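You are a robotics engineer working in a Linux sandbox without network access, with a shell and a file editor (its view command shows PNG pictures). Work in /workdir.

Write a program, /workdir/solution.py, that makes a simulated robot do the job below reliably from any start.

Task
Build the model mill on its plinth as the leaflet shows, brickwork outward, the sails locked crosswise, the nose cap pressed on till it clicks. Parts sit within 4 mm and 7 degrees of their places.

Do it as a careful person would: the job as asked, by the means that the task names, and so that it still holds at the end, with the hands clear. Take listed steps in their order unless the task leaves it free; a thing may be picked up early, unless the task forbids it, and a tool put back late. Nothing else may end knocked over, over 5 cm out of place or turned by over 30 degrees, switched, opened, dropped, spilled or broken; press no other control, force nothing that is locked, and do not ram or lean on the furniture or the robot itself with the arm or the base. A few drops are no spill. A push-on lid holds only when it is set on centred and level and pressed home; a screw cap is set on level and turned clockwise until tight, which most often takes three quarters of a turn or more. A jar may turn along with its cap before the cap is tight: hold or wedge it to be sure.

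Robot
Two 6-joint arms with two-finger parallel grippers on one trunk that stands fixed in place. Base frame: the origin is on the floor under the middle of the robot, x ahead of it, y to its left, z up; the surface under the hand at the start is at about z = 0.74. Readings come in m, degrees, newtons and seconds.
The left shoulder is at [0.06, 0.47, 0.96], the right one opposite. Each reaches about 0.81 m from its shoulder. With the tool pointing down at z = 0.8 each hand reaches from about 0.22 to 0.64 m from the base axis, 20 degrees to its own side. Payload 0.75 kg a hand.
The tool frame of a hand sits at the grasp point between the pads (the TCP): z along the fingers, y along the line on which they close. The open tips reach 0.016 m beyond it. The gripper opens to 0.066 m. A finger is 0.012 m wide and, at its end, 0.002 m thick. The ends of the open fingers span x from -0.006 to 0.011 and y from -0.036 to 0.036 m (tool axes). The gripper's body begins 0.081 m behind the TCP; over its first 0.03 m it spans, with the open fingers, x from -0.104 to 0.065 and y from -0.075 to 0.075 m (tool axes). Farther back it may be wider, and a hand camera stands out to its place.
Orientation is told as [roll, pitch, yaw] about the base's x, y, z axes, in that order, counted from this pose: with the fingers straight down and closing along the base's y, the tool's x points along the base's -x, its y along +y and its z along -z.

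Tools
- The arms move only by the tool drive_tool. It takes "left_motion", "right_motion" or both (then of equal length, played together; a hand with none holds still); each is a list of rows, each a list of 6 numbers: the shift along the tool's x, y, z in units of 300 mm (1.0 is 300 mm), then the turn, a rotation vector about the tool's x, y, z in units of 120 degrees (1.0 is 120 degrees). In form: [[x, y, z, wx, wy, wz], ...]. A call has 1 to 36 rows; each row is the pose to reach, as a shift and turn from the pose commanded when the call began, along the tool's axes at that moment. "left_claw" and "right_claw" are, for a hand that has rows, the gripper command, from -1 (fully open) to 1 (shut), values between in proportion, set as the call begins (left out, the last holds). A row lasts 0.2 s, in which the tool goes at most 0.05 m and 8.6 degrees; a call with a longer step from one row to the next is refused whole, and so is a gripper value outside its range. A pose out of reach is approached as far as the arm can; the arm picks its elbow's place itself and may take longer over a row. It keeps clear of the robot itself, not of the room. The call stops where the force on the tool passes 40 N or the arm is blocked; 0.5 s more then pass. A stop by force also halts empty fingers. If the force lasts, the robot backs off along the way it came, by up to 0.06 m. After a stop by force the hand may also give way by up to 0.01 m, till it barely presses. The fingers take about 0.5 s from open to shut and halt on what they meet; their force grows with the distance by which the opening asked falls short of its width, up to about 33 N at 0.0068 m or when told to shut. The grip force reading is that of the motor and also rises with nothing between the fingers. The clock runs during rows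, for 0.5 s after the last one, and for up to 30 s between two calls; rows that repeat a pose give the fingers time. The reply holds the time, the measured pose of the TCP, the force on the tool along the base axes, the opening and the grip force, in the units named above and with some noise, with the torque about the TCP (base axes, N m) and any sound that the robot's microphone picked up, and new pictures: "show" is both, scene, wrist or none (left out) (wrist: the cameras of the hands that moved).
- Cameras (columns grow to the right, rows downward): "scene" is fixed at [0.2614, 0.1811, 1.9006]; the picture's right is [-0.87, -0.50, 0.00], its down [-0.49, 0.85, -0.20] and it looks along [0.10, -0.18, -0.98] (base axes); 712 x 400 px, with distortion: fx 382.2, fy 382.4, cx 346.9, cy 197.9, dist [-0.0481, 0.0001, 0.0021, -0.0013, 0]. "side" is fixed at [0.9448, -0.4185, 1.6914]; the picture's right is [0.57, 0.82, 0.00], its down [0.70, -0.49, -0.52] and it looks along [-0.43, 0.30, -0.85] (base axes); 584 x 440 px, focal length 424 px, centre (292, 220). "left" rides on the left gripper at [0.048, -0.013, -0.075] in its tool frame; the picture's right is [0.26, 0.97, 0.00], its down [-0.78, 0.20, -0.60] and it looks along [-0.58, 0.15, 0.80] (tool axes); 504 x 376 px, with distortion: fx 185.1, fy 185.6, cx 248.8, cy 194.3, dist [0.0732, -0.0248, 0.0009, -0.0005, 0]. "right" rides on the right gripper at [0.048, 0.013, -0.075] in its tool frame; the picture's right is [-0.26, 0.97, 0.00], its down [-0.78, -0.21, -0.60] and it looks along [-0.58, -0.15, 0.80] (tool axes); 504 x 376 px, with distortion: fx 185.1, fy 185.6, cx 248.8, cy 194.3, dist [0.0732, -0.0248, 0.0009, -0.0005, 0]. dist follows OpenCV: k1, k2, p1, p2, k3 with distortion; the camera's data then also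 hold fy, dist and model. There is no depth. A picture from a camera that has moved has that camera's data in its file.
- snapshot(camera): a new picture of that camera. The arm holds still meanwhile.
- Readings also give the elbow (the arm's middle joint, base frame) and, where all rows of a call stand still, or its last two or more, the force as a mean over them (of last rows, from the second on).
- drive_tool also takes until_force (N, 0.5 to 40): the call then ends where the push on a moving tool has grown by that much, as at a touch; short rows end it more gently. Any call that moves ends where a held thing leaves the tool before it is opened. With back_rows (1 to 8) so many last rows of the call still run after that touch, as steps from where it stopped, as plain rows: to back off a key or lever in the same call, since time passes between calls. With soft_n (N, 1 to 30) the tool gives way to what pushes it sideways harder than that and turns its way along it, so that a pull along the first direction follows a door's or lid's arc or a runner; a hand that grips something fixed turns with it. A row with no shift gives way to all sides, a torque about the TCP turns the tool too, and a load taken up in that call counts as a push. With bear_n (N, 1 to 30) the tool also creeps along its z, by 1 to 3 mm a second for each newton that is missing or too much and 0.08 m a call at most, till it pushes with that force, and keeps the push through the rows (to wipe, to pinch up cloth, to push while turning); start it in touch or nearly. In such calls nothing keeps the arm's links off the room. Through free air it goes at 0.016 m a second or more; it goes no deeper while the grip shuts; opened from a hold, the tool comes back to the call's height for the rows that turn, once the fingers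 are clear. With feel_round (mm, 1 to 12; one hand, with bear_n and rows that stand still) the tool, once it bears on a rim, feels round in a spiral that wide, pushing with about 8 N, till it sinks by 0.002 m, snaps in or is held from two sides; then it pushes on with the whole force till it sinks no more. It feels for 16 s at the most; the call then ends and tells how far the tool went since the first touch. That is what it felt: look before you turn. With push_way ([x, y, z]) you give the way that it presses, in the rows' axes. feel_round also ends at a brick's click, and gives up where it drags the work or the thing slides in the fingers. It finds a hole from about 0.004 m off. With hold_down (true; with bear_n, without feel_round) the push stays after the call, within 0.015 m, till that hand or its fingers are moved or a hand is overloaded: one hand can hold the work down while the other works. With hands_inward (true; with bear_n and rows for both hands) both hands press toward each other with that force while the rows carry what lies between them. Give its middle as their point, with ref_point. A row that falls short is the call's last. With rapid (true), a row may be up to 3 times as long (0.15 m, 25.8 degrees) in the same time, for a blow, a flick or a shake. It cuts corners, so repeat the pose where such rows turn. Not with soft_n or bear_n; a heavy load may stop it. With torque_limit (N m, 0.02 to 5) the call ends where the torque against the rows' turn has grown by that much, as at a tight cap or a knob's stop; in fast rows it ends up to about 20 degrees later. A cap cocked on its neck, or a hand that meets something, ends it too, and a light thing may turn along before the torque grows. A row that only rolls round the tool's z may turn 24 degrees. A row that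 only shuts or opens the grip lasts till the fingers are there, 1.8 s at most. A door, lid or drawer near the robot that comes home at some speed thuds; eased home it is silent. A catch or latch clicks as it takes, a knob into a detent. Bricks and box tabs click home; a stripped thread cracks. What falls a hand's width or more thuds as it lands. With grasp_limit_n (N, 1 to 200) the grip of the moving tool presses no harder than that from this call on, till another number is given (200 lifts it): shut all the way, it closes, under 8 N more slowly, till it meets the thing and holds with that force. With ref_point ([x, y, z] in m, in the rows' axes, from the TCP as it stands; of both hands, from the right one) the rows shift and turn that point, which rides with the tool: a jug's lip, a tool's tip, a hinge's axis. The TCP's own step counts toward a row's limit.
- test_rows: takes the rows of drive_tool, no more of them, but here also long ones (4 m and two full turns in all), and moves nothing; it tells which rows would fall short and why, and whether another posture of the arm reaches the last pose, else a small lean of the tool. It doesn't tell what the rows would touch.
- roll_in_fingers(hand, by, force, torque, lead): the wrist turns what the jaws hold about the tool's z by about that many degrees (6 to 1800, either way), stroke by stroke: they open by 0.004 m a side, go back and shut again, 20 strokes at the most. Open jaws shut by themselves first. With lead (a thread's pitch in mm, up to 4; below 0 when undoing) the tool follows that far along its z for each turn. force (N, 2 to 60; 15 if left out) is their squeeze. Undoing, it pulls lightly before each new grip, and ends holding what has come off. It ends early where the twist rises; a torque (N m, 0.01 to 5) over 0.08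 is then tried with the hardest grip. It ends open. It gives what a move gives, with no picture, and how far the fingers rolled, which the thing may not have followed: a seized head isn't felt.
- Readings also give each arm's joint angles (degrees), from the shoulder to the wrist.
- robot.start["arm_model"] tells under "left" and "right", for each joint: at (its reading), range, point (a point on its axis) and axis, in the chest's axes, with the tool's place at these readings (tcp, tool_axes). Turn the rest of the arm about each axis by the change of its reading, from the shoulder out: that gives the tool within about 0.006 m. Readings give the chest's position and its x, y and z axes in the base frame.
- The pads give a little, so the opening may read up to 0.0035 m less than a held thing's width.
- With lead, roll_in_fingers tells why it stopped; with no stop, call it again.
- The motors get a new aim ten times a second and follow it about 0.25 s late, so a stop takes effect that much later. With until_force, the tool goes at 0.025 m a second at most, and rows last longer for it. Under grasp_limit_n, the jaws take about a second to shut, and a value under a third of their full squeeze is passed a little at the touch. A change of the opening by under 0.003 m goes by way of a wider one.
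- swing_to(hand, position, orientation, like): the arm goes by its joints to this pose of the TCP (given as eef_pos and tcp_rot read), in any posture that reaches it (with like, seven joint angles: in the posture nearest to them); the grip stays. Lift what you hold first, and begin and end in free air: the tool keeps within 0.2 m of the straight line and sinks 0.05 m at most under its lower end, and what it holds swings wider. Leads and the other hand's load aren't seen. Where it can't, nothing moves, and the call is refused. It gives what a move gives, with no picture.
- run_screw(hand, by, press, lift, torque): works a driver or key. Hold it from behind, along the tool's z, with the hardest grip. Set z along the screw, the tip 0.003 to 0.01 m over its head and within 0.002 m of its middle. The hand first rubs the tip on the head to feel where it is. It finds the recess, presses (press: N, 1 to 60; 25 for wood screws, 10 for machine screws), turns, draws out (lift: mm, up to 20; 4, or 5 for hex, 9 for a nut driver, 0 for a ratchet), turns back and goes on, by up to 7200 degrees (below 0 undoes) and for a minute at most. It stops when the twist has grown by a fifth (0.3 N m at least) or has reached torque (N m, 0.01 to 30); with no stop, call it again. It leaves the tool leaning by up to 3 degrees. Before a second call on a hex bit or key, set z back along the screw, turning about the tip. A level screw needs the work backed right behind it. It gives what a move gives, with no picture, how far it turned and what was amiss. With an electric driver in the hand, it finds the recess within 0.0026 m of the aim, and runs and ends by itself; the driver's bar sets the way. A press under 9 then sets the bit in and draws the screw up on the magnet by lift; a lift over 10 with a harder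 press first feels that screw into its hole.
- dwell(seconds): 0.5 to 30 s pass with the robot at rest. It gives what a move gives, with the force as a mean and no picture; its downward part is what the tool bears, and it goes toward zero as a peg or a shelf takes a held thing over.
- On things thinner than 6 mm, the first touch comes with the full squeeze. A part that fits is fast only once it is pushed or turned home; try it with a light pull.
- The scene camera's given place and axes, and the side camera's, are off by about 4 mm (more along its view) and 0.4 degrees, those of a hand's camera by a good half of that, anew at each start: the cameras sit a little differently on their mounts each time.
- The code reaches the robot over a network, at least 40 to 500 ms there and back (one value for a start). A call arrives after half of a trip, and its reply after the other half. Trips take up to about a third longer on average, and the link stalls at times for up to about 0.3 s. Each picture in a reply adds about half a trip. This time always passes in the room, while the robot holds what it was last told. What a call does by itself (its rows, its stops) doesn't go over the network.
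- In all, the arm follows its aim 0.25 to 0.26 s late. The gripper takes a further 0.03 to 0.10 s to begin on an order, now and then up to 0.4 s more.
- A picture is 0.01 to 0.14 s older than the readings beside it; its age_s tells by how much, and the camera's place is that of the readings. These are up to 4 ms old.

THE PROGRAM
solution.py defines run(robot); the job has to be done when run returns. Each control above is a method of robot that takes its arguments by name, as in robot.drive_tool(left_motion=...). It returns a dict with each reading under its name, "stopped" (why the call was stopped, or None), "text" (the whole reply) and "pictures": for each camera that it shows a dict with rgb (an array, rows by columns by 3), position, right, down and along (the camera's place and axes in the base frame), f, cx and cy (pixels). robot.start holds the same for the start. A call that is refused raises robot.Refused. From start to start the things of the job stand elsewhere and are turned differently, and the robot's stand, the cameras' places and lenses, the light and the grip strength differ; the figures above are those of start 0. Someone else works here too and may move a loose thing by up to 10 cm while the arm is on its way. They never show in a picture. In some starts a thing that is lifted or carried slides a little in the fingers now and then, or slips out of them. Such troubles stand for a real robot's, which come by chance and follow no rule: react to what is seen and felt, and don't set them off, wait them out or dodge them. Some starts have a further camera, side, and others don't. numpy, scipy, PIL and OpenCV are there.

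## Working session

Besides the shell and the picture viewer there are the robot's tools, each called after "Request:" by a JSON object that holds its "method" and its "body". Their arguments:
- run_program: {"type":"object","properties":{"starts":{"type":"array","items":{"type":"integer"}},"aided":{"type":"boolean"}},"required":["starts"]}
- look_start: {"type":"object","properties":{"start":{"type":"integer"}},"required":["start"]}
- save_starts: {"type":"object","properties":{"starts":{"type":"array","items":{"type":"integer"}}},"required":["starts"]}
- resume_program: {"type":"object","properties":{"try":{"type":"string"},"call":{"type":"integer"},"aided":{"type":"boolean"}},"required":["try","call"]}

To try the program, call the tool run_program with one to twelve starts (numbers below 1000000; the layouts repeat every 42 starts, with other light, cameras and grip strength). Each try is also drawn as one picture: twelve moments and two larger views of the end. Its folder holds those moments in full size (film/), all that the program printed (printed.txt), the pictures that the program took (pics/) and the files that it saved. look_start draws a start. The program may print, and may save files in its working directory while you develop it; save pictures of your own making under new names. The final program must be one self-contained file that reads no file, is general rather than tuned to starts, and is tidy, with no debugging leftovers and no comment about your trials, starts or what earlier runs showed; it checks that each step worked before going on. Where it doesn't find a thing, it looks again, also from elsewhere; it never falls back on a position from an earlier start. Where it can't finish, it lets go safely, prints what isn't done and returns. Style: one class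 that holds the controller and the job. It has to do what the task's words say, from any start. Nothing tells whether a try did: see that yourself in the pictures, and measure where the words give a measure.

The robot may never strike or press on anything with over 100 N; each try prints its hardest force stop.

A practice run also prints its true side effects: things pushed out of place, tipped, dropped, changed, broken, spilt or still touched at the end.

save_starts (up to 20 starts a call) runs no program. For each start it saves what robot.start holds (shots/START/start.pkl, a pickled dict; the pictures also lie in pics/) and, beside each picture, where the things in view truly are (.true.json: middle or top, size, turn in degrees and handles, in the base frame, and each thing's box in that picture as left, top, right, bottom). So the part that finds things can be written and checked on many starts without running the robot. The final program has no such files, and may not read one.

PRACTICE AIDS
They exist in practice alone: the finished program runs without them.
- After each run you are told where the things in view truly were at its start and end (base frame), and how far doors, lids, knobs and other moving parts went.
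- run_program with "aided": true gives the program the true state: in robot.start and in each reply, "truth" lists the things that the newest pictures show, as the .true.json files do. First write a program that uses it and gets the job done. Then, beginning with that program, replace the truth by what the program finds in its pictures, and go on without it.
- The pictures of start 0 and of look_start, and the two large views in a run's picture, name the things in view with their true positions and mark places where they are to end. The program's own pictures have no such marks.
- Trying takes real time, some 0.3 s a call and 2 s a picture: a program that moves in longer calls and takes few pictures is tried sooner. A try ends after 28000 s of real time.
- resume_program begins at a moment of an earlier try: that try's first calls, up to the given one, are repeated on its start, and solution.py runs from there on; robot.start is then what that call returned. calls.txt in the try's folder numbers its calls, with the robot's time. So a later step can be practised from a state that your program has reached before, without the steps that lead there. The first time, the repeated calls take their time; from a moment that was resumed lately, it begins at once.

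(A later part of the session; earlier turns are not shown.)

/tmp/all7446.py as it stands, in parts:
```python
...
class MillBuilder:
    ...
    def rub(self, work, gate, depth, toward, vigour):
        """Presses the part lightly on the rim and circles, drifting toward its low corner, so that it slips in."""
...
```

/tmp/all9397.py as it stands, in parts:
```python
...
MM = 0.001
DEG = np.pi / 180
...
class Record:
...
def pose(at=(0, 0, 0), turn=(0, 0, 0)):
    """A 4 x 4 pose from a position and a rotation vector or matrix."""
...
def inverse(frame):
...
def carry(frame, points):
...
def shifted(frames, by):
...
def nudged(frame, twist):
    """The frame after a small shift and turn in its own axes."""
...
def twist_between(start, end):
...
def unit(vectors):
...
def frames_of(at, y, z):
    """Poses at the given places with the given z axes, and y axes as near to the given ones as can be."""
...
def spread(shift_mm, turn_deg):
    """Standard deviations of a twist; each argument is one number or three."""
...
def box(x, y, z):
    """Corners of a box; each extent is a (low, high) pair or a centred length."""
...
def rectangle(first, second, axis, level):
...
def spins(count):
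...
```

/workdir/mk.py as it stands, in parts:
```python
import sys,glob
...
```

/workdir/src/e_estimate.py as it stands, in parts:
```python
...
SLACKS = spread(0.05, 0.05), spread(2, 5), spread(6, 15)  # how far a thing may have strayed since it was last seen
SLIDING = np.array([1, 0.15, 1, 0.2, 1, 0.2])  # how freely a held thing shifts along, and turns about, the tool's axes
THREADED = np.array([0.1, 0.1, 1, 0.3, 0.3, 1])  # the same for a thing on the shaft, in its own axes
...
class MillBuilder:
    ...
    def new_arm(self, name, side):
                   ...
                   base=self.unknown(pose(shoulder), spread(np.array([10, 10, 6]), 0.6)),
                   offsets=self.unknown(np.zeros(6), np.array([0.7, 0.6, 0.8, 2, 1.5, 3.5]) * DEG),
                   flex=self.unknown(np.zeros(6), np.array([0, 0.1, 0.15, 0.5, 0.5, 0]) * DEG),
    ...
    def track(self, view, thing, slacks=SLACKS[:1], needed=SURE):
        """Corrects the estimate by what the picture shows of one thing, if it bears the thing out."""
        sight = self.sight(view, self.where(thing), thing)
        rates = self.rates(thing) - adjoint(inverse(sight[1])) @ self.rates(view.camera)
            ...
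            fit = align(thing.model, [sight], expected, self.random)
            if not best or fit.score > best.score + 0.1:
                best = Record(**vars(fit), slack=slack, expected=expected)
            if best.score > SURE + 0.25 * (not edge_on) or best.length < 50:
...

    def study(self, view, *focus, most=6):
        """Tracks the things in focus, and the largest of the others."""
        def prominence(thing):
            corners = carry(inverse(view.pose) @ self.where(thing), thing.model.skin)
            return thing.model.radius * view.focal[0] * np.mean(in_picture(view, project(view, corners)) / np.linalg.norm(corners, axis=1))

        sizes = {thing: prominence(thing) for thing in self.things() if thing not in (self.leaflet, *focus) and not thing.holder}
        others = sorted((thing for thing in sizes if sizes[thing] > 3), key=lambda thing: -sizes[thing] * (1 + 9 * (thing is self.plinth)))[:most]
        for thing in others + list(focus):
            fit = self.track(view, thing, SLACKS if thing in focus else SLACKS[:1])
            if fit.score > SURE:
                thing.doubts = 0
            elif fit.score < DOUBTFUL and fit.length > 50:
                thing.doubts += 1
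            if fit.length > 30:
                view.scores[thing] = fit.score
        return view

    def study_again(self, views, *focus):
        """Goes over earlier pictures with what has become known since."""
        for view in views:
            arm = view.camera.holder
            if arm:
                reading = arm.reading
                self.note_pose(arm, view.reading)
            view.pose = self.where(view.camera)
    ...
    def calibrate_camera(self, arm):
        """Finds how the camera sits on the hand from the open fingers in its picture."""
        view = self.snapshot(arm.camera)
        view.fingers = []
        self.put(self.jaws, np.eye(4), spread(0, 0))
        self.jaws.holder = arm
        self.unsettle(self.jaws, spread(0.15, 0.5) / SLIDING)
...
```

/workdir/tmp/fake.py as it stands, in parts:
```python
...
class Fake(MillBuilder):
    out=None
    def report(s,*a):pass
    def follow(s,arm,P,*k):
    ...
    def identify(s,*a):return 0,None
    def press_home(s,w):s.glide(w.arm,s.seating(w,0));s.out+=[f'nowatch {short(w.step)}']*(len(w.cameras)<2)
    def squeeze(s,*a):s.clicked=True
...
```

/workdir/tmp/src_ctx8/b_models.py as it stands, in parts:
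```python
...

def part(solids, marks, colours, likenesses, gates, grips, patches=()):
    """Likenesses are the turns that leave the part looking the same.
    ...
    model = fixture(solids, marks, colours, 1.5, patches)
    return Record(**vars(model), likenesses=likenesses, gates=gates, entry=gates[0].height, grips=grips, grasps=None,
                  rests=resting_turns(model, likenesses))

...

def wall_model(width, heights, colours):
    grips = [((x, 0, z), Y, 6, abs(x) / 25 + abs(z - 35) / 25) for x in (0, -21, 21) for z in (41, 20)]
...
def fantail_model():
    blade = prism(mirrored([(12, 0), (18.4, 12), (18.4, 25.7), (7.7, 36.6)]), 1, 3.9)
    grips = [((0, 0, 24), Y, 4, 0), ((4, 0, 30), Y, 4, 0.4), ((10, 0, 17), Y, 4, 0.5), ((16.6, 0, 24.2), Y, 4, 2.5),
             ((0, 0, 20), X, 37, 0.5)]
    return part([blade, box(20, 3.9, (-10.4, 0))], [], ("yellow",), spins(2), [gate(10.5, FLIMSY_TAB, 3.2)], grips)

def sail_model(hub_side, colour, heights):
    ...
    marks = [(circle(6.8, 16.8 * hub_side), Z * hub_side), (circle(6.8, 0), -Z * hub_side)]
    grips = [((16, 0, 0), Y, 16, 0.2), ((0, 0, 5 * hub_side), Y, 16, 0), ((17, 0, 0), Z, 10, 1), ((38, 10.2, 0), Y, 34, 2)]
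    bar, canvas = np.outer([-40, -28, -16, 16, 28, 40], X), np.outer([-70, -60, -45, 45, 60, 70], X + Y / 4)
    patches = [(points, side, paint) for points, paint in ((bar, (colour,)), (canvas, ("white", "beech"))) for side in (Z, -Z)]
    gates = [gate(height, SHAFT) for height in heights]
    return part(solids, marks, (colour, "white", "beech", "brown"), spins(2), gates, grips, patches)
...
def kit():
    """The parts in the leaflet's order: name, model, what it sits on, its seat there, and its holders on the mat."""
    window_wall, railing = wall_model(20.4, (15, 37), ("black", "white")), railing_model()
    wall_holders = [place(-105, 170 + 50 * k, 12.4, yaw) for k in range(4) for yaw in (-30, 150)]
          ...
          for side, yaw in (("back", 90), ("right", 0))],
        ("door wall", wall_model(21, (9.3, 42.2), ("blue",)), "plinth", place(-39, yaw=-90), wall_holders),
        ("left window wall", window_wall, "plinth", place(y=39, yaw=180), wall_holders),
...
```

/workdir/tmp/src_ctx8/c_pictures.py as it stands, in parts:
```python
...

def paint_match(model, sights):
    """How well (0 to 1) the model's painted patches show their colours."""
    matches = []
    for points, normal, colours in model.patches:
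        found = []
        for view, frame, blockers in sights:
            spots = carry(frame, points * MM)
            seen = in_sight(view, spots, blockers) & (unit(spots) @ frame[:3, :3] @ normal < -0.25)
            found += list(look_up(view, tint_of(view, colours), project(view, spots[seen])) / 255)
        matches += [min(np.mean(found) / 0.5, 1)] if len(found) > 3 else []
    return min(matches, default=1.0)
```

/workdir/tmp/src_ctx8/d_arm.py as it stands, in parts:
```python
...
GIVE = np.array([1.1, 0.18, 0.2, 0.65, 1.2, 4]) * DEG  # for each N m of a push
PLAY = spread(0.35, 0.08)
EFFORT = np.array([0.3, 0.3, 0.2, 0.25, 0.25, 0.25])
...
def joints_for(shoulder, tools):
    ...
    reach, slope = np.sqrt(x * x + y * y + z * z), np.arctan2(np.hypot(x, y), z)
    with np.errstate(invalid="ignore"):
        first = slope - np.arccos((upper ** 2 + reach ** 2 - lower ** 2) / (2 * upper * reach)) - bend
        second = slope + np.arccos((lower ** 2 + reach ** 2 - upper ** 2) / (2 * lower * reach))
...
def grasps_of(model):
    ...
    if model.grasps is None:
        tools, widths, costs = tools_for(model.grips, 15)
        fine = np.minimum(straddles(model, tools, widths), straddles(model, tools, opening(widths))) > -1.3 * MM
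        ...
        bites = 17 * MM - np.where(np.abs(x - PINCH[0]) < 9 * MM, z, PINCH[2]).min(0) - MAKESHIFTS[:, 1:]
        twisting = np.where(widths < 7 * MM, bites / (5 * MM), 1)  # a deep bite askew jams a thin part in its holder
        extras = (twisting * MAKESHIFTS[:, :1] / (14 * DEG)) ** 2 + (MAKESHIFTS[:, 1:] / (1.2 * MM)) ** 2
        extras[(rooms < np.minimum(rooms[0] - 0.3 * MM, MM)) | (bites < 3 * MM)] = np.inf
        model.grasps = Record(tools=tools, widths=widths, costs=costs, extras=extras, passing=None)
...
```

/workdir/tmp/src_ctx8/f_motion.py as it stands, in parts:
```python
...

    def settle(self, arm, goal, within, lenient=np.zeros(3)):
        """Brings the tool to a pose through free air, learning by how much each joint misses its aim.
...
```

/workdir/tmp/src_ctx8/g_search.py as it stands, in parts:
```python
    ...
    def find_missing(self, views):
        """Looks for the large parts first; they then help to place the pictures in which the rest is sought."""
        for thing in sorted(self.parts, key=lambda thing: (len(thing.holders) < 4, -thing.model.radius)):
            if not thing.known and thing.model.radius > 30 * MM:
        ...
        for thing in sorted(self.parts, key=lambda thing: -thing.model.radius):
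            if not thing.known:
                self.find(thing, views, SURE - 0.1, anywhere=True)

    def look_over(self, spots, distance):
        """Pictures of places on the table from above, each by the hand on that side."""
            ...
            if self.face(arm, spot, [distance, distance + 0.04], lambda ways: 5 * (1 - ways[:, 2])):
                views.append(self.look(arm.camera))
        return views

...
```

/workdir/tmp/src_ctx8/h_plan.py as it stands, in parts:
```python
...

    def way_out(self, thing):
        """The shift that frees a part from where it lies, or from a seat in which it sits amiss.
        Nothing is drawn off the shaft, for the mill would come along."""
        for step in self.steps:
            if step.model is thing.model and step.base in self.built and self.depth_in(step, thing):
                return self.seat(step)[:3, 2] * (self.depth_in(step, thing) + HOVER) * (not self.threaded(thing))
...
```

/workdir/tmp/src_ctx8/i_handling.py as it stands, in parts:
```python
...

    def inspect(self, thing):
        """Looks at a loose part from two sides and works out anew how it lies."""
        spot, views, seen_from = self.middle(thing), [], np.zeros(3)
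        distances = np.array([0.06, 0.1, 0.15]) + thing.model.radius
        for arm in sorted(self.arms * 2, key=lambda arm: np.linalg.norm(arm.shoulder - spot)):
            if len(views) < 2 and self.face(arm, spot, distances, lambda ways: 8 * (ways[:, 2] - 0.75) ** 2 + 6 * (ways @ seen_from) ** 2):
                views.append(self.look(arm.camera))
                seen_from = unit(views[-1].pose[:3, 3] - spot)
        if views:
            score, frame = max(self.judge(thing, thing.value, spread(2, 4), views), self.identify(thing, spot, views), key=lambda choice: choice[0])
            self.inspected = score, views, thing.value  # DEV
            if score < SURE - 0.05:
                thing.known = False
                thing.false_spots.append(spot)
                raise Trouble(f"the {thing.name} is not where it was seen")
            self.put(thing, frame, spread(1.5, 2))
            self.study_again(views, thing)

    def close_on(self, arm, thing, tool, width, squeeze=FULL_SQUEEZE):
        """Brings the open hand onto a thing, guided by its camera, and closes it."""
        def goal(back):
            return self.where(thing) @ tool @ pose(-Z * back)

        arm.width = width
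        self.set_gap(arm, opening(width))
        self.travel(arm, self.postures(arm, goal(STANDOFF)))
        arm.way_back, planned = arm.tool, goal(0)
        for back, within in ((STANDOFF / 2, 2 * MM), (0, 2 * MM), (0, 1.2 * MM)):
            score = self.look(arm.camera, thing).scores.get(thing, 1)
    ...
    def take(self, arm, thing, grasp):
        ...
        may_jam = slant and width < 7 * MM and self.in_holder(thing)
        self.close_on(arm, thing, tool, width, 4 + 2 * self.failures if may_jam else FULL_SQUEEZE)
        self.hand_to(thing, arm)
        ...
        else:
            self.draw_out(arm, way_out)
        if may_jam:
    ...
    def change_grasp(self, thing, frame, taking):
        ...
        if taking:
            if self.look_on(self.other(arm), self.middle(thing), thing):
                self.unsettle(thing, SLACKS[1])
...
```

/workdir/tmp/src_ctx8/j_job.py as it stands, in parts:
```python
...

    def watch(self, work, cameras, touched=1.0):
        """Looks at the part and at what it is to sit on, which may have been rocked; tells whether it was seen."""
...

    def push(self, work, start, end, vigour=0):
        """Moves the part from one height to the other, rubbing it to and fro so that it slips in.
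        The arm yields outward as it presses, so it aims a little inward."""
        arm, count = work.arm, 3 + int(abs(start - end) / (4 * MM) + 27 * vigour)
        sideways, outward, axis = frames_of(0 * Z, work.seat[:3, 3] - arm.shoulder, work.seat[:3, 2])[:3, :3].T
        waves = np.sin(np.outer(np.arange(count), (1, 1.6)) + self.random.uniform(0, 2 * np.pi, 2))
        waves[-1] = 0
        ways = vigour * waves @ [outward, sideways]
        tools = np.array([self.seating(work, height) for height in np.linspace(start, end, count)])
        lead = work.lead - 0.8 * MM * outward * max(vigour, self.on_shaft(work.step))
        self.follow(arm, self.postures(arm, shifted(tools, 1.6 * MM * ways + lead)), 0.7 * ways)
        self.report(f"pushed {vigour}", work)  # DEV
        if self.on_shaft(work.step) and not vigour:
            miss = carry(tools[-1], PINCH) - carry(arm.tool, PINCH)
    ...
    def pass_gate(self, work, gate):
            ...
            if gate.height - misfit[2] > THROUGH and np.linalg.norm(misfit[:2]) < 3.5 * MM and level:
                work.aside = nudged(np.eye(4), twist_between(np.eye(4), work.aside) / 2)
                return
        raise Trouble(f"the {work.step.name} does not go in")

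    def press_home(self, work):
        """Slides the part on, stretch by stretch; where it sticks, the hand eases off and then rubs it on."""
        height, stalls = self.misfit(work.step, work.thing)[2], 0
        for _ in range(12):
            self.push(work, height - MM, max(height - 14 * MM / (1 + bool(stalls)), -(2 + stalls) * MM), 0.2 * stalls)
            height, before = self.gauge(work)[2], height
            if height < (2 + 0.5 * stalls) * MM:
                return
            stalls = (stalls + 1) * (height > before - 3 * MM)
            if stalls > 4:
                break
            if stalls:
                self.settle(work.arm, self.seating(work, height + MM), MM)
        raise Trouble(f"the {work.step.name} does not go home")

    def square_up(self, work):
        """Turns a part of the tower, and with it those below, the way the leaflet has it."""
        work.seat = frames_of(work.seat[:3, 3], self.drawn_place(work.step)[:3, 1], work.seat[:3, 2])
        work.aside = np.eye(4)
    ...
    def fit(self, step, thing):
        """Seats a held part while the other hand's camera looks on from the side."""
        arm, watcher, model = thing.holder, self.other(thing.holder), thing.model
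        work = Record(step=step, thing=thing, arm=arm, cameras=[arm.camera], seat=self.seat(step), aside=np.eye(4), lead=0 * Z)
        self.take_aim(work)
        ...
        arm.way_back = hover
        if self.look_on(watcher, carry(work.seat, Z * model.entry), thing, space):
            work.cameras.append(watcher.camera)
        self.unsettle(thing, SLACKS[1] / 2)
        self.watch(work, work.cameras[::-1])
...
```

View /workdir/tmp/b.png

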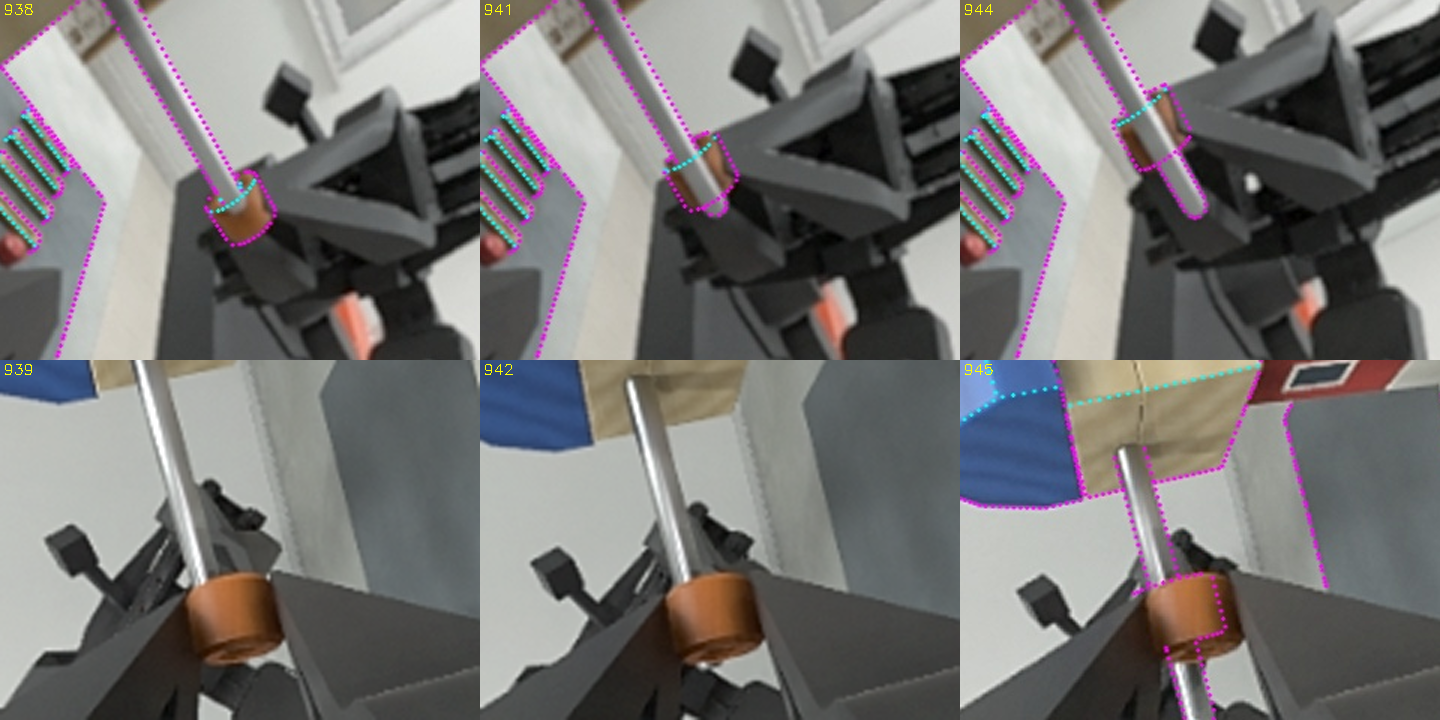

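View /workdir/tmp/a.png

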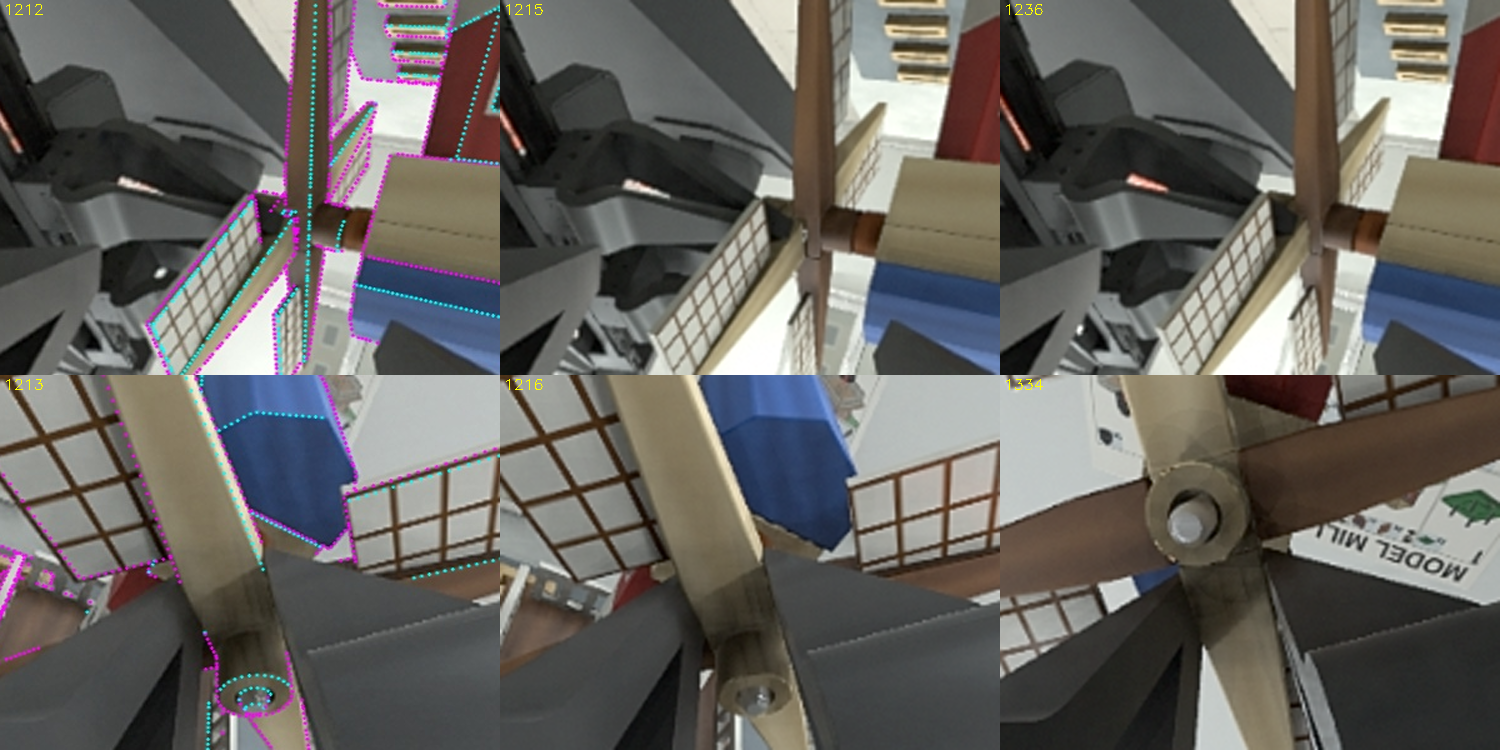

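```bash
cd /workdir && python3 - <<'E'
from ed import *
# readings just beyond the model's reach
sub('''    with np.errstate(invalid="ignore"):
        first = slope''','''    reach = reach - np.clip(reach - upper - lower + 1e-6, 0, 2 * MM)
    with np.errstate(invalid="ignore"):
        first = slope''')
# jumps need more evidence the farther they go
sub('''            if not best or fit.score > best.score + 0.1:
''','''            leap = np.linalg.norm(carry(fit.move, thing.model.corners) - thing.model.corners, axis=1).max()
            if not best or fit.score > best.score + 0.06 + min(leap, 5 * slack[0], 18 * MM) / (100 * MM):
''')
sub('''        """Corrects the estimate by what the picture shows of one thing, if it bears the thing out."""''',
'''        """Corrects the estimate by what the picture shows of one thing, if it bears the thing out.
        The farther the thing would have to have leapt, the better the match has to be."""''')
method('study','''
    def study(self, view, *focus, most=6):
        """Tracks the things in focus, and the largest of the others; if none of them match, the arm is doubted."""
        def prominence(thing):
            skin = carry(inverse(view.pose) @ self.where(thing), thing.model.skin)
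            nearness = np.mean(in_picture(view, project(view, skin)) / np.linalg.norm(skin, axis=1))
            return thing.model.radius * view.focal[0] * nearness

        sizes = {thing: prominence(thing) for thing in self.things() if thing not in (self.leaflet, *focus) and not thing.holder}
        others = [thing for thing in sizes if sizes[thing] > 3]
        others.sort(key=lambda thing: -sizes[thing] * (1 + 9 * (thing is self.plinth)))
        for thing in others[:most] + list(focus):
            slacks = SLACKS_IN_PLACE if thing in self.built.values() and thing.freedom is not THREADED else SLACKS
            fit = self.track(view, thing, slacks if thing in focus else slacks[:1])
            if fit.score > SURE:
                thing.doubts = 0
            elif fit.score < DOUBTFUL and fit.length > 50:
                thing.doubts += 1
            if fit.length > 30:
                view.scores[thing] = fit.score
        if view.camera.holder and len(view.scores) > 1 and max(view.scores.values()) < SURE:
            self.loosen(view.camera.holder.base, spread(2, 0.2))
            self.loosen(view.camera.holder.offsets, JOINT_ERRORS / 4)
        return view
''')
sub('''SLIDING = np''','''SLACKS_IN_PLACE = SLACKS[0], spread(2, 2)  # the same for a part of the mill
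SLIDING = np''')
sub('''np.array([0.7, 0.6, 0.8, 2, 1.5, 3.5]) * DEG)''','''JOINT_ERRORS)''')
sub('''PLAY = spread''','''JOINT_ERRORS = np.array([0.7, 0.5, 0.6, 3, 1.6, 2.8]) * DEG  # how far the readings may be off
PLAY = spread''')
sub('''                    self.look(arm.camera)
            views +=''','''                    view = self.snapshot(arm.camera)
                    self.track(view, self.plinth, SLACKS[:1] * 6, needed=SURE + 0.1)
                    self.study(view)
            views +=''')
# paint
method('paint_match','''
def paint_match(model, sights):
    """How well (0 to 1) the model's painted patches show their colours, going by the worst group of them."""
    matches = []
    for group in model.patches:
        found = []
        for (points, normal, colours, wanted), (view, frame, blockers) in itertools.product(group, sights):
            spots = carry(frame, points * MM)
            seen = in_sight(view, spots, blockers) & (unit(spots) @ frame[:3, :3] @ normal < -0.25)
            found += list(1 - np.abs(wanted - look_up(view, tint_of(view, colours), project(view, spots[seen])) / 255))
        matches += [min(np.mean(found) / 0.55, 1)] if len(found) > 3 else []
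    return min(matches, default=1.0)
''')
method('wall_model','''
def wall_model(width, heights, door):
    grips = [((x, 0, z), Y, 6, abs(x) / 25 + abs(z - 35) / 25) for x in (0, -21, 21) for z in (41, 20)]
    grips += [((x, 0, 24.7), Z, 49.4, 1) for x in (-28, 28)]
    faces = [(rectangle(52, (16, 42), 1, 3 * side), Y * side, (colour,), True) for side, colour in ((-1, "brick"), (1, "beech"))]
    patches = [faces, [(rectangle(9, (21, 32), 1, -3), -Y, ("blue",), door)]]
    return part([box(71, 6, (0, 49.4)), box(40, 6, (-11.6, 0))], [(rectangle(width, heights, 1, -3), -Y)],
                ("beech", "brick"), spins(1), [gate(47, PEG), gate(12, TAB)], grips, patches)
''')
sub('''wall_model(20.4, (15, 37), ("black", "white"))''','''wall_model(20.4, (15, 37), door=False)''')
sub('''wall_model(21, (9.3, 42.2), ("blue",))''','''wall_model(21, (9.3, 42.2), door=True)''')
sub('''    patches = [(points, side, paint) for points, paint in ((bar, (colour,)), (canvas, ("white", "beech"))) for side in (Z, -Z)]
''','''    patches = [[(points, side, paint, True) for side in (Z, -Z)] for points, paint in ((bar, (colour,)), (canvas, ("white", "beech")))]
''')
sub('''grips = [((16, 0, 0), Y, 16, 0.2),''','''grips = [((19, 0, 0), Y, 16, 0.2),''')
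sub('''((17, 0, 0), Z, 10, 1)''','''((19, 0, 0), Z, 10, 1)''')
sub('''key=lambda thing: (len(thing.holders) < 4, -thing.model.radius)):''','''key=lambda thing: (len(thing.holders) < 4, -thing.model.radius, "door" not in thing.name)):''')
method('inspect','''
    def inspect(self, thing):
        """Looks at a loose part from two sides and works out anew how it lies; its holders and seats are the likeliest."""
        spot, views, seen_from = self.middle(thing), [], np.zeros(3)
        distances = np.array([0.06, 0.1, 0.15]) + thing.model.radius
        painted = thing.value[:3, :3] @ thing.model.patches[0][0][1] if thing.model.patches else np.zeros(3)

        def dislike(ways):
            return 8 * (ways[:, 2] - 0.75) ** 2 + 6 * (ways @ seen_from) ** 2 - 2 * np.abs(ways @ painted)

        for arm in sorted(self.arms * 2, key=lambda arm: np.linalg.norm(arm.shoulder - spot)):
            if len(views) < 2 and self.face(arm, spot, distances, dislike):
                views.append(self.look(arm.camera))
                seen_from = unit(views[-1].pose[:3, 3] - spot)
        if views:
            homes = [self.mat.value @ holder for holder in thing.holders] + [self.seat(step) for step in self.open_steps(thing)]
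            homes = [home for home in homes if np.linalg.norm(carry(home, thing.model.centre) - spot) < 20 * MM]
            choices = [(score + 0.1, frame) for score, frame in (self.judge(thing, home, spread(1, 1.5), views) for home in homes)]
            choices += [self.judge(thing, thing.value, spread(2, 4), views), self.identify(thing, spot, views)]
            score, frame = max(choices, key=lambda choice: choice[0])
            self.inspected = score, views, thing.value  # DEV
            if score < SURE - 0.05:
                thing.known = False
                thing.false_spots.append(spot)
                raise Trouble(f"the {thing.name} is not where it was seen")
            self.put(thing, frame, spread(1.5, 2))
            self.study_again(views, thing)
''')
sub('''    def way_out(self, thing):''','''    def open_steps(self, thing):
        """The steps whose seats are ready for the thing."""
        return [step for step in self.steps if step.model is thing.model and step.base in self.built and step.name not in self.built]

    def way_out(self, thing):''')
sub('''        for step in self.steps:
            if step.model is thing.model and step.base in self.built and self.depth_in(step, thing):''','''        for step in self.open_steps(thing):
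            if self.depth_in(step, thing):''')
sub('''            if not thing.known:
                self.search(thing)
            if thing.doubts or''','''            if not thing.known:
                self.search(thing)
                thing.doubts = 1
            if thing.doubts or''')
# watcher
method('look_on','''
    def look_on(self, arm, point, dislike, size, space=None):
        """Turns the camera of a free hand on what the other hand holds, or is about to seat."""
        self.set_gap(arm, WIDEST)
        return self.face(arm, point, np.array([0.07, 0.1, 0.15]) + min(size, 50 * MM), dislike, space)

    @staticmethod
    def off_broadside(thing, ways):
        """The cost of looking at a held thing from these directions rather than at its broad side."""
        return 8 * (ways[:, 2] - 0.4) ** 2 - 4 * np.abs(ways @ thing.holder.tool[:3, 1])
''')
sub('''            if self.look_on(self.other(arm), self.middle(thing), thing):''','''            if self.look_on(self.other(arm), self.middle(thing), lambda ways: self.off_broadside(thing, ways), thing.model.radius):''')
sub('''        if self.look_on(watcher, carry(work.seat, Z * model.entry), thing, space):
            work.cameras.append(watcher.camera)
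''','''        self.post_watcher(work, space)
''')
sub('''        arm, watcher, model = thing.holder, self.other(thing.holder), thing.model
''','''        arm, model = thing.holder, thing.model
''')
sub('''    def watch(self, work''','''    def post_watcher(self, work, space):
        """Sets the other hand's camera across the working hand's line of sight, and elsewhere than at the last attempt."""
        watcher, thing, threading = self.other(work.arm), work.thing, self.on_shaft(work.step)
        point = carry(self.built["head"].value, SHAFT_TIP + 15 * MM * X) if threading else carry(work.seat, Z * thing.model.entry)
        own, last = (unit(self.where(arm.camera)[:3, 3] - point) for arm in (work.arm, watcher))

        def dislike(ways):
            across = 2 * (ways[:, 2] - 0.3) ** 2 + 10 * (ways @ work.seat[:3, 2] + 0.35) ** 2 + 10 * (ways @ own) ** 4
            return (across if threading else self.off_broadside(thing, ways)) + 4 * (work.arm.wear > 1) * (ways @ last) ** 4

        if self.look_on(watcher, point, dislike, max(thing.model.radius, 25 * MM * threading), space):
            work.cameras.append(watcher.camera)

    def watch(self, work''')
sub('''                work.aside = nudged(np.eye(4), twist_between(np.eye(4), work.aside) / 2)
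''','''                work.aside, work.lead = nudged(np.eye(4), twist_between(np.eye(4), work.aside) / 2), work.lead / 2
''')
method('press_home','''
    def press_home(self, work):
        """Slides the part on, stretch by stretch; where it sticks, the hand eases off and then rubs it on.
        On the shaft it gives up sooner, since a part that sticks there takes the tower along."""
        height, stalls, threading = self.misfit(work.step, work.thing)[2], 0, self.on_shaft(work.step)
        for _ in range(14):
            stretch = (10 if threading else 14) * MM / (1 + bool(stalls))
            self.push(work, height - MM, max(height - stretch, -(2 + stalls) * MM), 0.2 * stalls)
            height, before = self.gauge(work)[2], height
            if height < (2 + 0.5 * stalls) * MM:
                return
            stalls = (stalls + 1) * (height > before - 3 * MM)
            if stalls:
                self.settle(work.arm, self.seating(work, height + MM), MM)
            if stalls > (2 if threading else 4):
                break
        raise Trouble(f"the {work.step.name} does not go home")
''')
# fantail
sub('''def part(solids, marks, colours, likenesses, gates, grips, patches=()):''','''def part(solids, marks, colours, likenesses, gates, grips, patches=(), grip_pitch=15):''')
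sub('''grips=grips, grasps=None,
                  rests''','''grips=grips, grip_pitch=grip_pitch,
                  grasps=None, rests''')
sub('''    grips = [((0, 0, 24), Y, 4, 0), ((4, 0, 30), Y, 4, 0.4), ((10, 0, 17), Y, 4, 0.5), ((16.6, 0, 24.2), Y, 4, 2.5),
''','''    grips = [((0, 0, 24), Y, 4, 0), ((4, 0, 30), Y, 4, 0.4), ((10, 0, 20), Y, 4, 0.5), ((12.5, 0, 24), Y, 4, 0.8),
''')
sub('''[gate(10.5, FLIMSY_TAB, 3.2)], grips)''','''[gate(10.5, FLIMSY_TAB, 3.2)], grips, grip_pitch=7.5)''')
sub('''tools_for(model.grips, 15)''','''tools_for(model.grips, model.grip_pitch)''')
sub('''        twisting = np.where(widths < 7 * MM, bites / (5 * MM), 1)  # a deep bite askew jams a thin part in its holder
        extras = (twisting * MAKESHIFTS[:, :1] / (14 * DEG)) ** 2 + (MAKESHIFTS[:, 1:] / (1.2 * MM)) ** 2
''','''        twisting = np.maximum((widths < 7 * MM) * bites / (9 * MM), 1)  # a deep bite askew jams a thin part in its holder
        extras = (twisting * MAKESHIFTS[:, :1] / (14 * DEG)) ** 2 + (MAKESHIFTS[:, 1:] / (1.2 * MM)) ** 2
        extras += (np.maximum(7 * MM - bites, 0) / MM) ** 2
''')
method('draw_out','''
    def draw_out(self, arm, way, may_jam):
        """Frees the held thing. If it does not follow a light pull, it is worked loose, or failing that let go."""
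        start, thing = arm.tool, arm.load
        for vigour in (0, 0.7, 1, 1)[bool(may_jam):] if self.in_holder(thing) else ():
            lengths = np.linspace((arm.tool - start)[2, 3] + MM, 14 * MM, 3 + int(24 * vigour))
            self.rub(arm, np.array([shifted(start, Z * length) for length in lengths]), Z, vigour, pull=2.5 * Z * vigour)
            self.say("  drawn", vigour, (arm.tool - start)[:3, 3] / MM)  # DEV
            if (arm.tool - start)[2, 3] > 11.5 * MM:
                break
        else:
            if self.in_holder(thing):
                self.let_go(arm)
                raise Trouble(f"the {thing.name} sticks in its holder")
        self.glide(arm, shifted(start, way), 6 * MM)
        self.unsettle_mat(0.7)
''')
sub('''4 + 2 * self.failures''','''5 + 2 * self.failures''')
sub('''self.draw_out(arm, way_out)''','''self.draw_out(arm, way_out, may_jam)''')
method('push','''
    def push(self, work, start, end, vigour=0):
        """Moves the part from one height to the other, rubbing it to and fro so that it slips in.
        The arm yields outward as it presses, so it aims a little inward."""
        arm, count = work.arm, 3 + int(abs(start - end) / (4 * MM) + 27 * vigour)
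        _, outward, axis = frames_of(0 * Z, work.seat[:3, 3] - arm.shoulder, work.seat[:3, 2])[:3, :3].T
        tools = np.array([self.seating(work, height) for height in np.linspace(start, end, count)])
        self.rub(arm, shifted(tools, work.lead - 0.8 * MM * outward * max(vigour, self.on_shaft(work.step))), axis, vigour)
        self.report(f"pushed {vigour}", work)  # DEV
        if self.on_shaft(work.step) and not vigour:
            miss = carry(tools[-1], PINCH) - carry(arm.tool, PINCH)
            work.lead = np.clip(work.lead + 0.35 * (miss - axis * (miss @ axis)), -1.5 * MM, 1.5 * MM)
''')
sub('''    def settle(self, arm''','''    def rub(self, arm, tools, axis, vigour, pull=np.zeros(3)):
        """Goes through the poses, swaying to and fro across the axis."""
        sideways, outward, _ = frames_of(0 * Z, tools[0, :3, 3] - arm.shoulder, axis)[:3, :3].T
        waves = np.sin(np.outer(np.arange(len(tools)), (1, 1.6)) + self.random.uniform(0, 2 * np.pi, 2))
        waves[-1] = 0
        ways = vigour * waves @ [outward, sideways]
        self.follow(arm, self.postures(arm, shifted(tools, 1.6 * MM * ways)), 0.7 * ways + pull)

    def settle(self, arm''')
E
sed -i 's/^    def report(s,\*a):pass/    def report(s,*a):pass\n    def say(s,*a):pass/' tmp/fake.py
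python3 mk.py devcls exp_survey; cat dev/exp_survey.py; bash tmp/fk.sh sv49 sv53 sv56 sv74 sv63 sv77 st41 st33 st27 sv48
```

```text
2458 lines
class Dev(MillBuilder):
    def look(s,camera,*f,**k):
        v=super().look(camera,*f,**k);log(f'  [{s.robot.n}] look',camera.name,' '.join(f'{short(t)}:{x:.2f}' for t,x in v.scores.items()));return v
    def find_missing(s,views): pass
def run(robot):
    b=Dev(Rec(robot))
    try:b.survey()
    except Exception:log(traceback.format_exc());print('EXC')
    for a in b.arms:log(a.name,a.offsets.value/DEG,mmdeg(twist_between(pose(a.shoulder),a.base.value)),mmdeg(twist_between(a.lens,a.camera.value)))
    log(time.process_time(),resource.getrusage(0).ru_maxrss//1024)
sv49 [ 0.5306 -0.0208] !lost !lost FAIL backwall !lost !lost FAIL righwall door:l10w32 LAY fronrail:r10w4 backrail:r7w4 PASS fant:r10sk27w4 darksail:r3sk-18w16 BRACEr 1.9 1.9 20.7 34s
sv53 [ 0.4699 -0.0129] BRACEl 1.5 1.5 20.7 22s
sv56 [0.5168 0.0899] fant:l23sk27w4 PARK LAY righrail:r7w4 PASS fronrail:r7w4 PASS head:r9sk9w40 PASS LAY fant:l10w37 roof:l12sk-9w54 PASS nosecap:l9w18 LAY BRACEr 1.9 1.9 20.8 58s
sv74 [ 0.5241 -0.0092] backwall:l10w6 PASS righwall:l9w6 PASS door:r11sk-9w32 LAY fronrail:r14w4 PASS backrail:r7w4 PASS fant:r11sk27w4 roof:l11w46 PASS BRACEl 1.5 1.5 20.8 43s
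sv63 [0.4686 0.089 ] fant:l17sk9w37 PARK LAY fronrail:l7sk18w4 backrail:r7w4 PASS head:r9sk-9w40 PASS fant:l10w37 BRACEr 1.9 1.9 20.8 47s
sv77 [0.4785 0.0535] leftwall:l13w6 PASS PASS leftrail:r7w4 PASS fant:r11sk18w4 PASS BRACEl 1.5 1.5 20.7 43s
st41 [0.4737 0.0977] fant:l17sk9w37 PARK LAY fronrail:r7w4 PASS righrail:r7w4 PASS head:r9sk-9w40 PASS fant:l10w37 BRACEr 1.9 1.9 20.8 46s
st33 [0.5292 0.0917] fant:l24sk27w4 PARK LAY roof:l10sk-9w54 PARK LAY leftwall:r7w49 PASS righwall:r7w6 PASS backrail:r7w4 PASS fronrail:r7w4 PASS head:r9sk-9w40 PASS LAY fant:l10w37 BRACEl 1.4 1.4 20.7 56s
st27 [0.5199 0.0988] fant:l23sk-18w4 PARK LAY leftrail:r7w4 PASS righrail:r7w4 PASS head:r9sk-9w40 PASS LAY fant:l10w37 BRACEr 1.9 1.9 20.8 56s
sv48 [0.4894 0.0386] leftrail:r7w4 PASS fant:r11sk18w4 PASS BRACEr 1.9 1.9 20.7 29s
```

```bash
cd /workdir; ls; wc -l src/*.py; cat mk.py; cat dev/exp_survey.py; cat dev/exp_full.py; cat dev/devcls.py
```

```text
dev
ed.py
mk.py
pics
runs
shots
solution.py
src
start0
tmp
   300 src/a_geometry.py
   192 src/b_models.py
   217 src/c_pictures.py
   213 src/d_arm.py
   280 src/e_estimate.py
   224 src/f_motion.py
   235 src/g_search.py
   168 src/h_plan.py
   222 src/i_handling.py
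   266 src/j_job.py
     4 src/z_end.py
  2321 total
import sys,glob
def source(final=False):
    P=[open(f).read().strip('\n') for f in sorted(glob.glob('/workdir/src/*.py'))]
    s=''.join(('\n\n' if p.startswith(' ') else '\n\n\n')*(i>0)+p for i,p in enumerate(P))+'\n'
    return ''.join(l for l in s.splitlines(True) if not(final and '# DEV' in l))
if __name__=='__main__':
    a=sys.argv[1:]
    s=source(not a)+''.join(open(f'/workdir/dev/{n}.py').read() for n in (['harness']+a if a else []))
    open('/workdir/solution.py','w').write(s);compile(s,'s','exec');print(len(s.splitlines()),'lines')
class Dev(MillBuilder):
    def look(s,camera,*f,**k):
        v=super().look(camera,*f,**k);log(f'  [{s.robot.n}] look',camera.name,' '.join(f'{short(t)}:{x:.2f}' for t,x in v.scores.items()));return v
    def find_missing(s,views): pass
def run(robot):
    b=Dev(Rec(robot))
    try:b.survey()
    except Exception:log(traceback.format_exc());print('EXC')
    for a in b.arms:log(a.name,a.offsets.value/DEG,mmdeg(twist_between(pose(a.shoulder),a.base.value)),mmdeg(twist_between(a.lens,a.camera.value)))
    log(time.process_time(),resource.getrusage(0).ru_maxrss//1024)
def run(robot):
    b=Dev(Rec(robot));guarded(b,b.build)
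def short(t): return ''.join(w[:4] for w in t.name.replace('window ','').split())
def vec(v): return '['+' '.join(f'{x:.1f}' for x in v)+']'
class Dev(MillBuilder):
    limit=2500
    def say(s,*a): log(f'[{s.robot.n} t{s.robot.t:.0f} c{time.process_time():.0f}]',*a)
    def study(s,v,*f,**k):
        v=super().study(v,*f,**k);s.say('  look',v.camera.name[0],' '.join(f'{short(t)}:{x:.2f}'.replace('0.','.') for t,x in v.scores.items() if t in f or x<SURE or t is s.mat))
        if not os.environ.get('OFFLINE') and (f or not hasattr(v,'saved')):
            v.saved=1;os.makedirs('ov',exist_ok=True);cv2.imwrite(f'ov/{v.n:04d}.jpg',overlay(s,v,2,set(v.scores)|set(f)))
        return v
    def snapshot(s,c):
        v=super().snapshot(c);v.n=s.robot.n;return v
    def note(s,r): s.last=r;super().note(r)
    def report(s,w,k):
        if w[:6]=='pushed':s.vig=w[7:10];s.pushed=mmdeg(twist_between(k.seat,k.arm.tool@inverse(k.grip)))[:3];return
        a=k.thing.holder;o=[w,vec(mmdeg(s.misfit(k.step,k.thing)))]
        if w=='saw':o+=['v'+s.vig,vec(s.pushed)]
        if w!='lined':o+=['base',vec(mmdeg(twist_between(s.base0,s.built[k.step.base].value)))]
        if w[:2]=='sq':
            b=s.other(a);o=[w,vec(mmdeg(twist_between(k.seat,s.where(k.thing)))),'brace',vec((b.tool-s.braced)[:3,3]*1e3),'F',vec(s.last[a.name+'_wrist_force']),vec(s.last[b.name+'_wrist_force'])]
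        s.say(' ',*o)
    def brace(s,a): super().brace(a);s.braced=a.tool;s.say(f' braced cost {s.brace_costs.min():.1f} gap',f'{a.gap*1e3:.1f}',vec(a.joints/DEG))
    def fit(s,step,t):
        s.base0=s.built[step.base].value;save_state(s,f'state{s.robot.n:04d}.pkl');s.say(' fit',step.name,t.holder.name,vec(s.postures(t.holder,s.seat(step)@inverse(t.value))/DEG));super().fit(step,t)
    def inspect(s,t):
        try:super().inspect(t)
        finally:
            if hasattr(s,'inspected'):s.say(' inspect',t.name,f'{s.inspected[0]:.2f}',vec(mmdeg(twist_between(s.inspected[2],t.value))),'at',s.spot(t));del s.inspected
    def spot(s,t): return vec(carry(inverse(s.mat.value),s.middle(t))*1e3)+' up '+vec(s.where(t)[2,:3])
    def take(s,arm,t,g):
        s.say(' take',arm.name,t.name,f'cost {s.plan_cost[0]:.1f} w {g[1]*1e3:.0f} slant {g[2]/DEG:.0f} at',vec(carry(g[0],PINCH)*1e3),'dir',vec(g[0][:3,2]))
        try:super().take(arm,t,g)
        finally:s.say(' took gap',f'{getattr(s,"gripped",0)*1e3:.1f} {arm.gap*1e3:.1f}',vec(mmdeg(twist_between(g[0]@pose(PINCH),inverse(t.value)@pose(PINCH)))) if t.holder is arm else '')
    def add(s,step):
        if s.robot.t>s.limit:raise TimeoutError('limit')
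        s.say('STEP',step.name);save_state(s,f'state{s.robot.n:04d}.pkl');super().add(step);s.say('DONE',step.name,vec(mmdeg(twist_between(s.drawn_place(step),s.built[step.name].value))))
    def change_grasp(s,t,f,tk): s.say(' change','pass' if tk else 'lay',vec(carry(inverse(s.mat.value),f[:3,3])*1e3),'up',vec(f[2,:3]));super().change_grasp(t,f,tk)
    def recover(s,t): s.say('TROUBLE',t,'/'.join(f.name for f in traceback.extract_tb(t.__traceback__)[3:]));o=sys.stdout;sys.stdout=None;super().recover(t);sys.stdout=o
    def search(s,t):
        s.say(' search',t.name);save_state(s,f'state{s.robot.n:04d}.pkl');super().search(t);s.say(' found',f'{t.score:.2f}',s.spot(t))
    def survey(s):
        super().survey();s.say('SURVEY',' '.join(f'{short(t)}:{t.score:.2f}'+'?'*(not t.known) for t in s.parts if t.score<.7))
def guarded(b,f):
    try:f()
    except TimeoutError:print('TIME')
    except Exception:log(traceback.format_exc());print('EXC',traceback.format_exc()[-300:])
    b.say('END',len(b.built)-1,list(b.built)[-1],resource.getrusage(0).ru_maxrss//1024)
```

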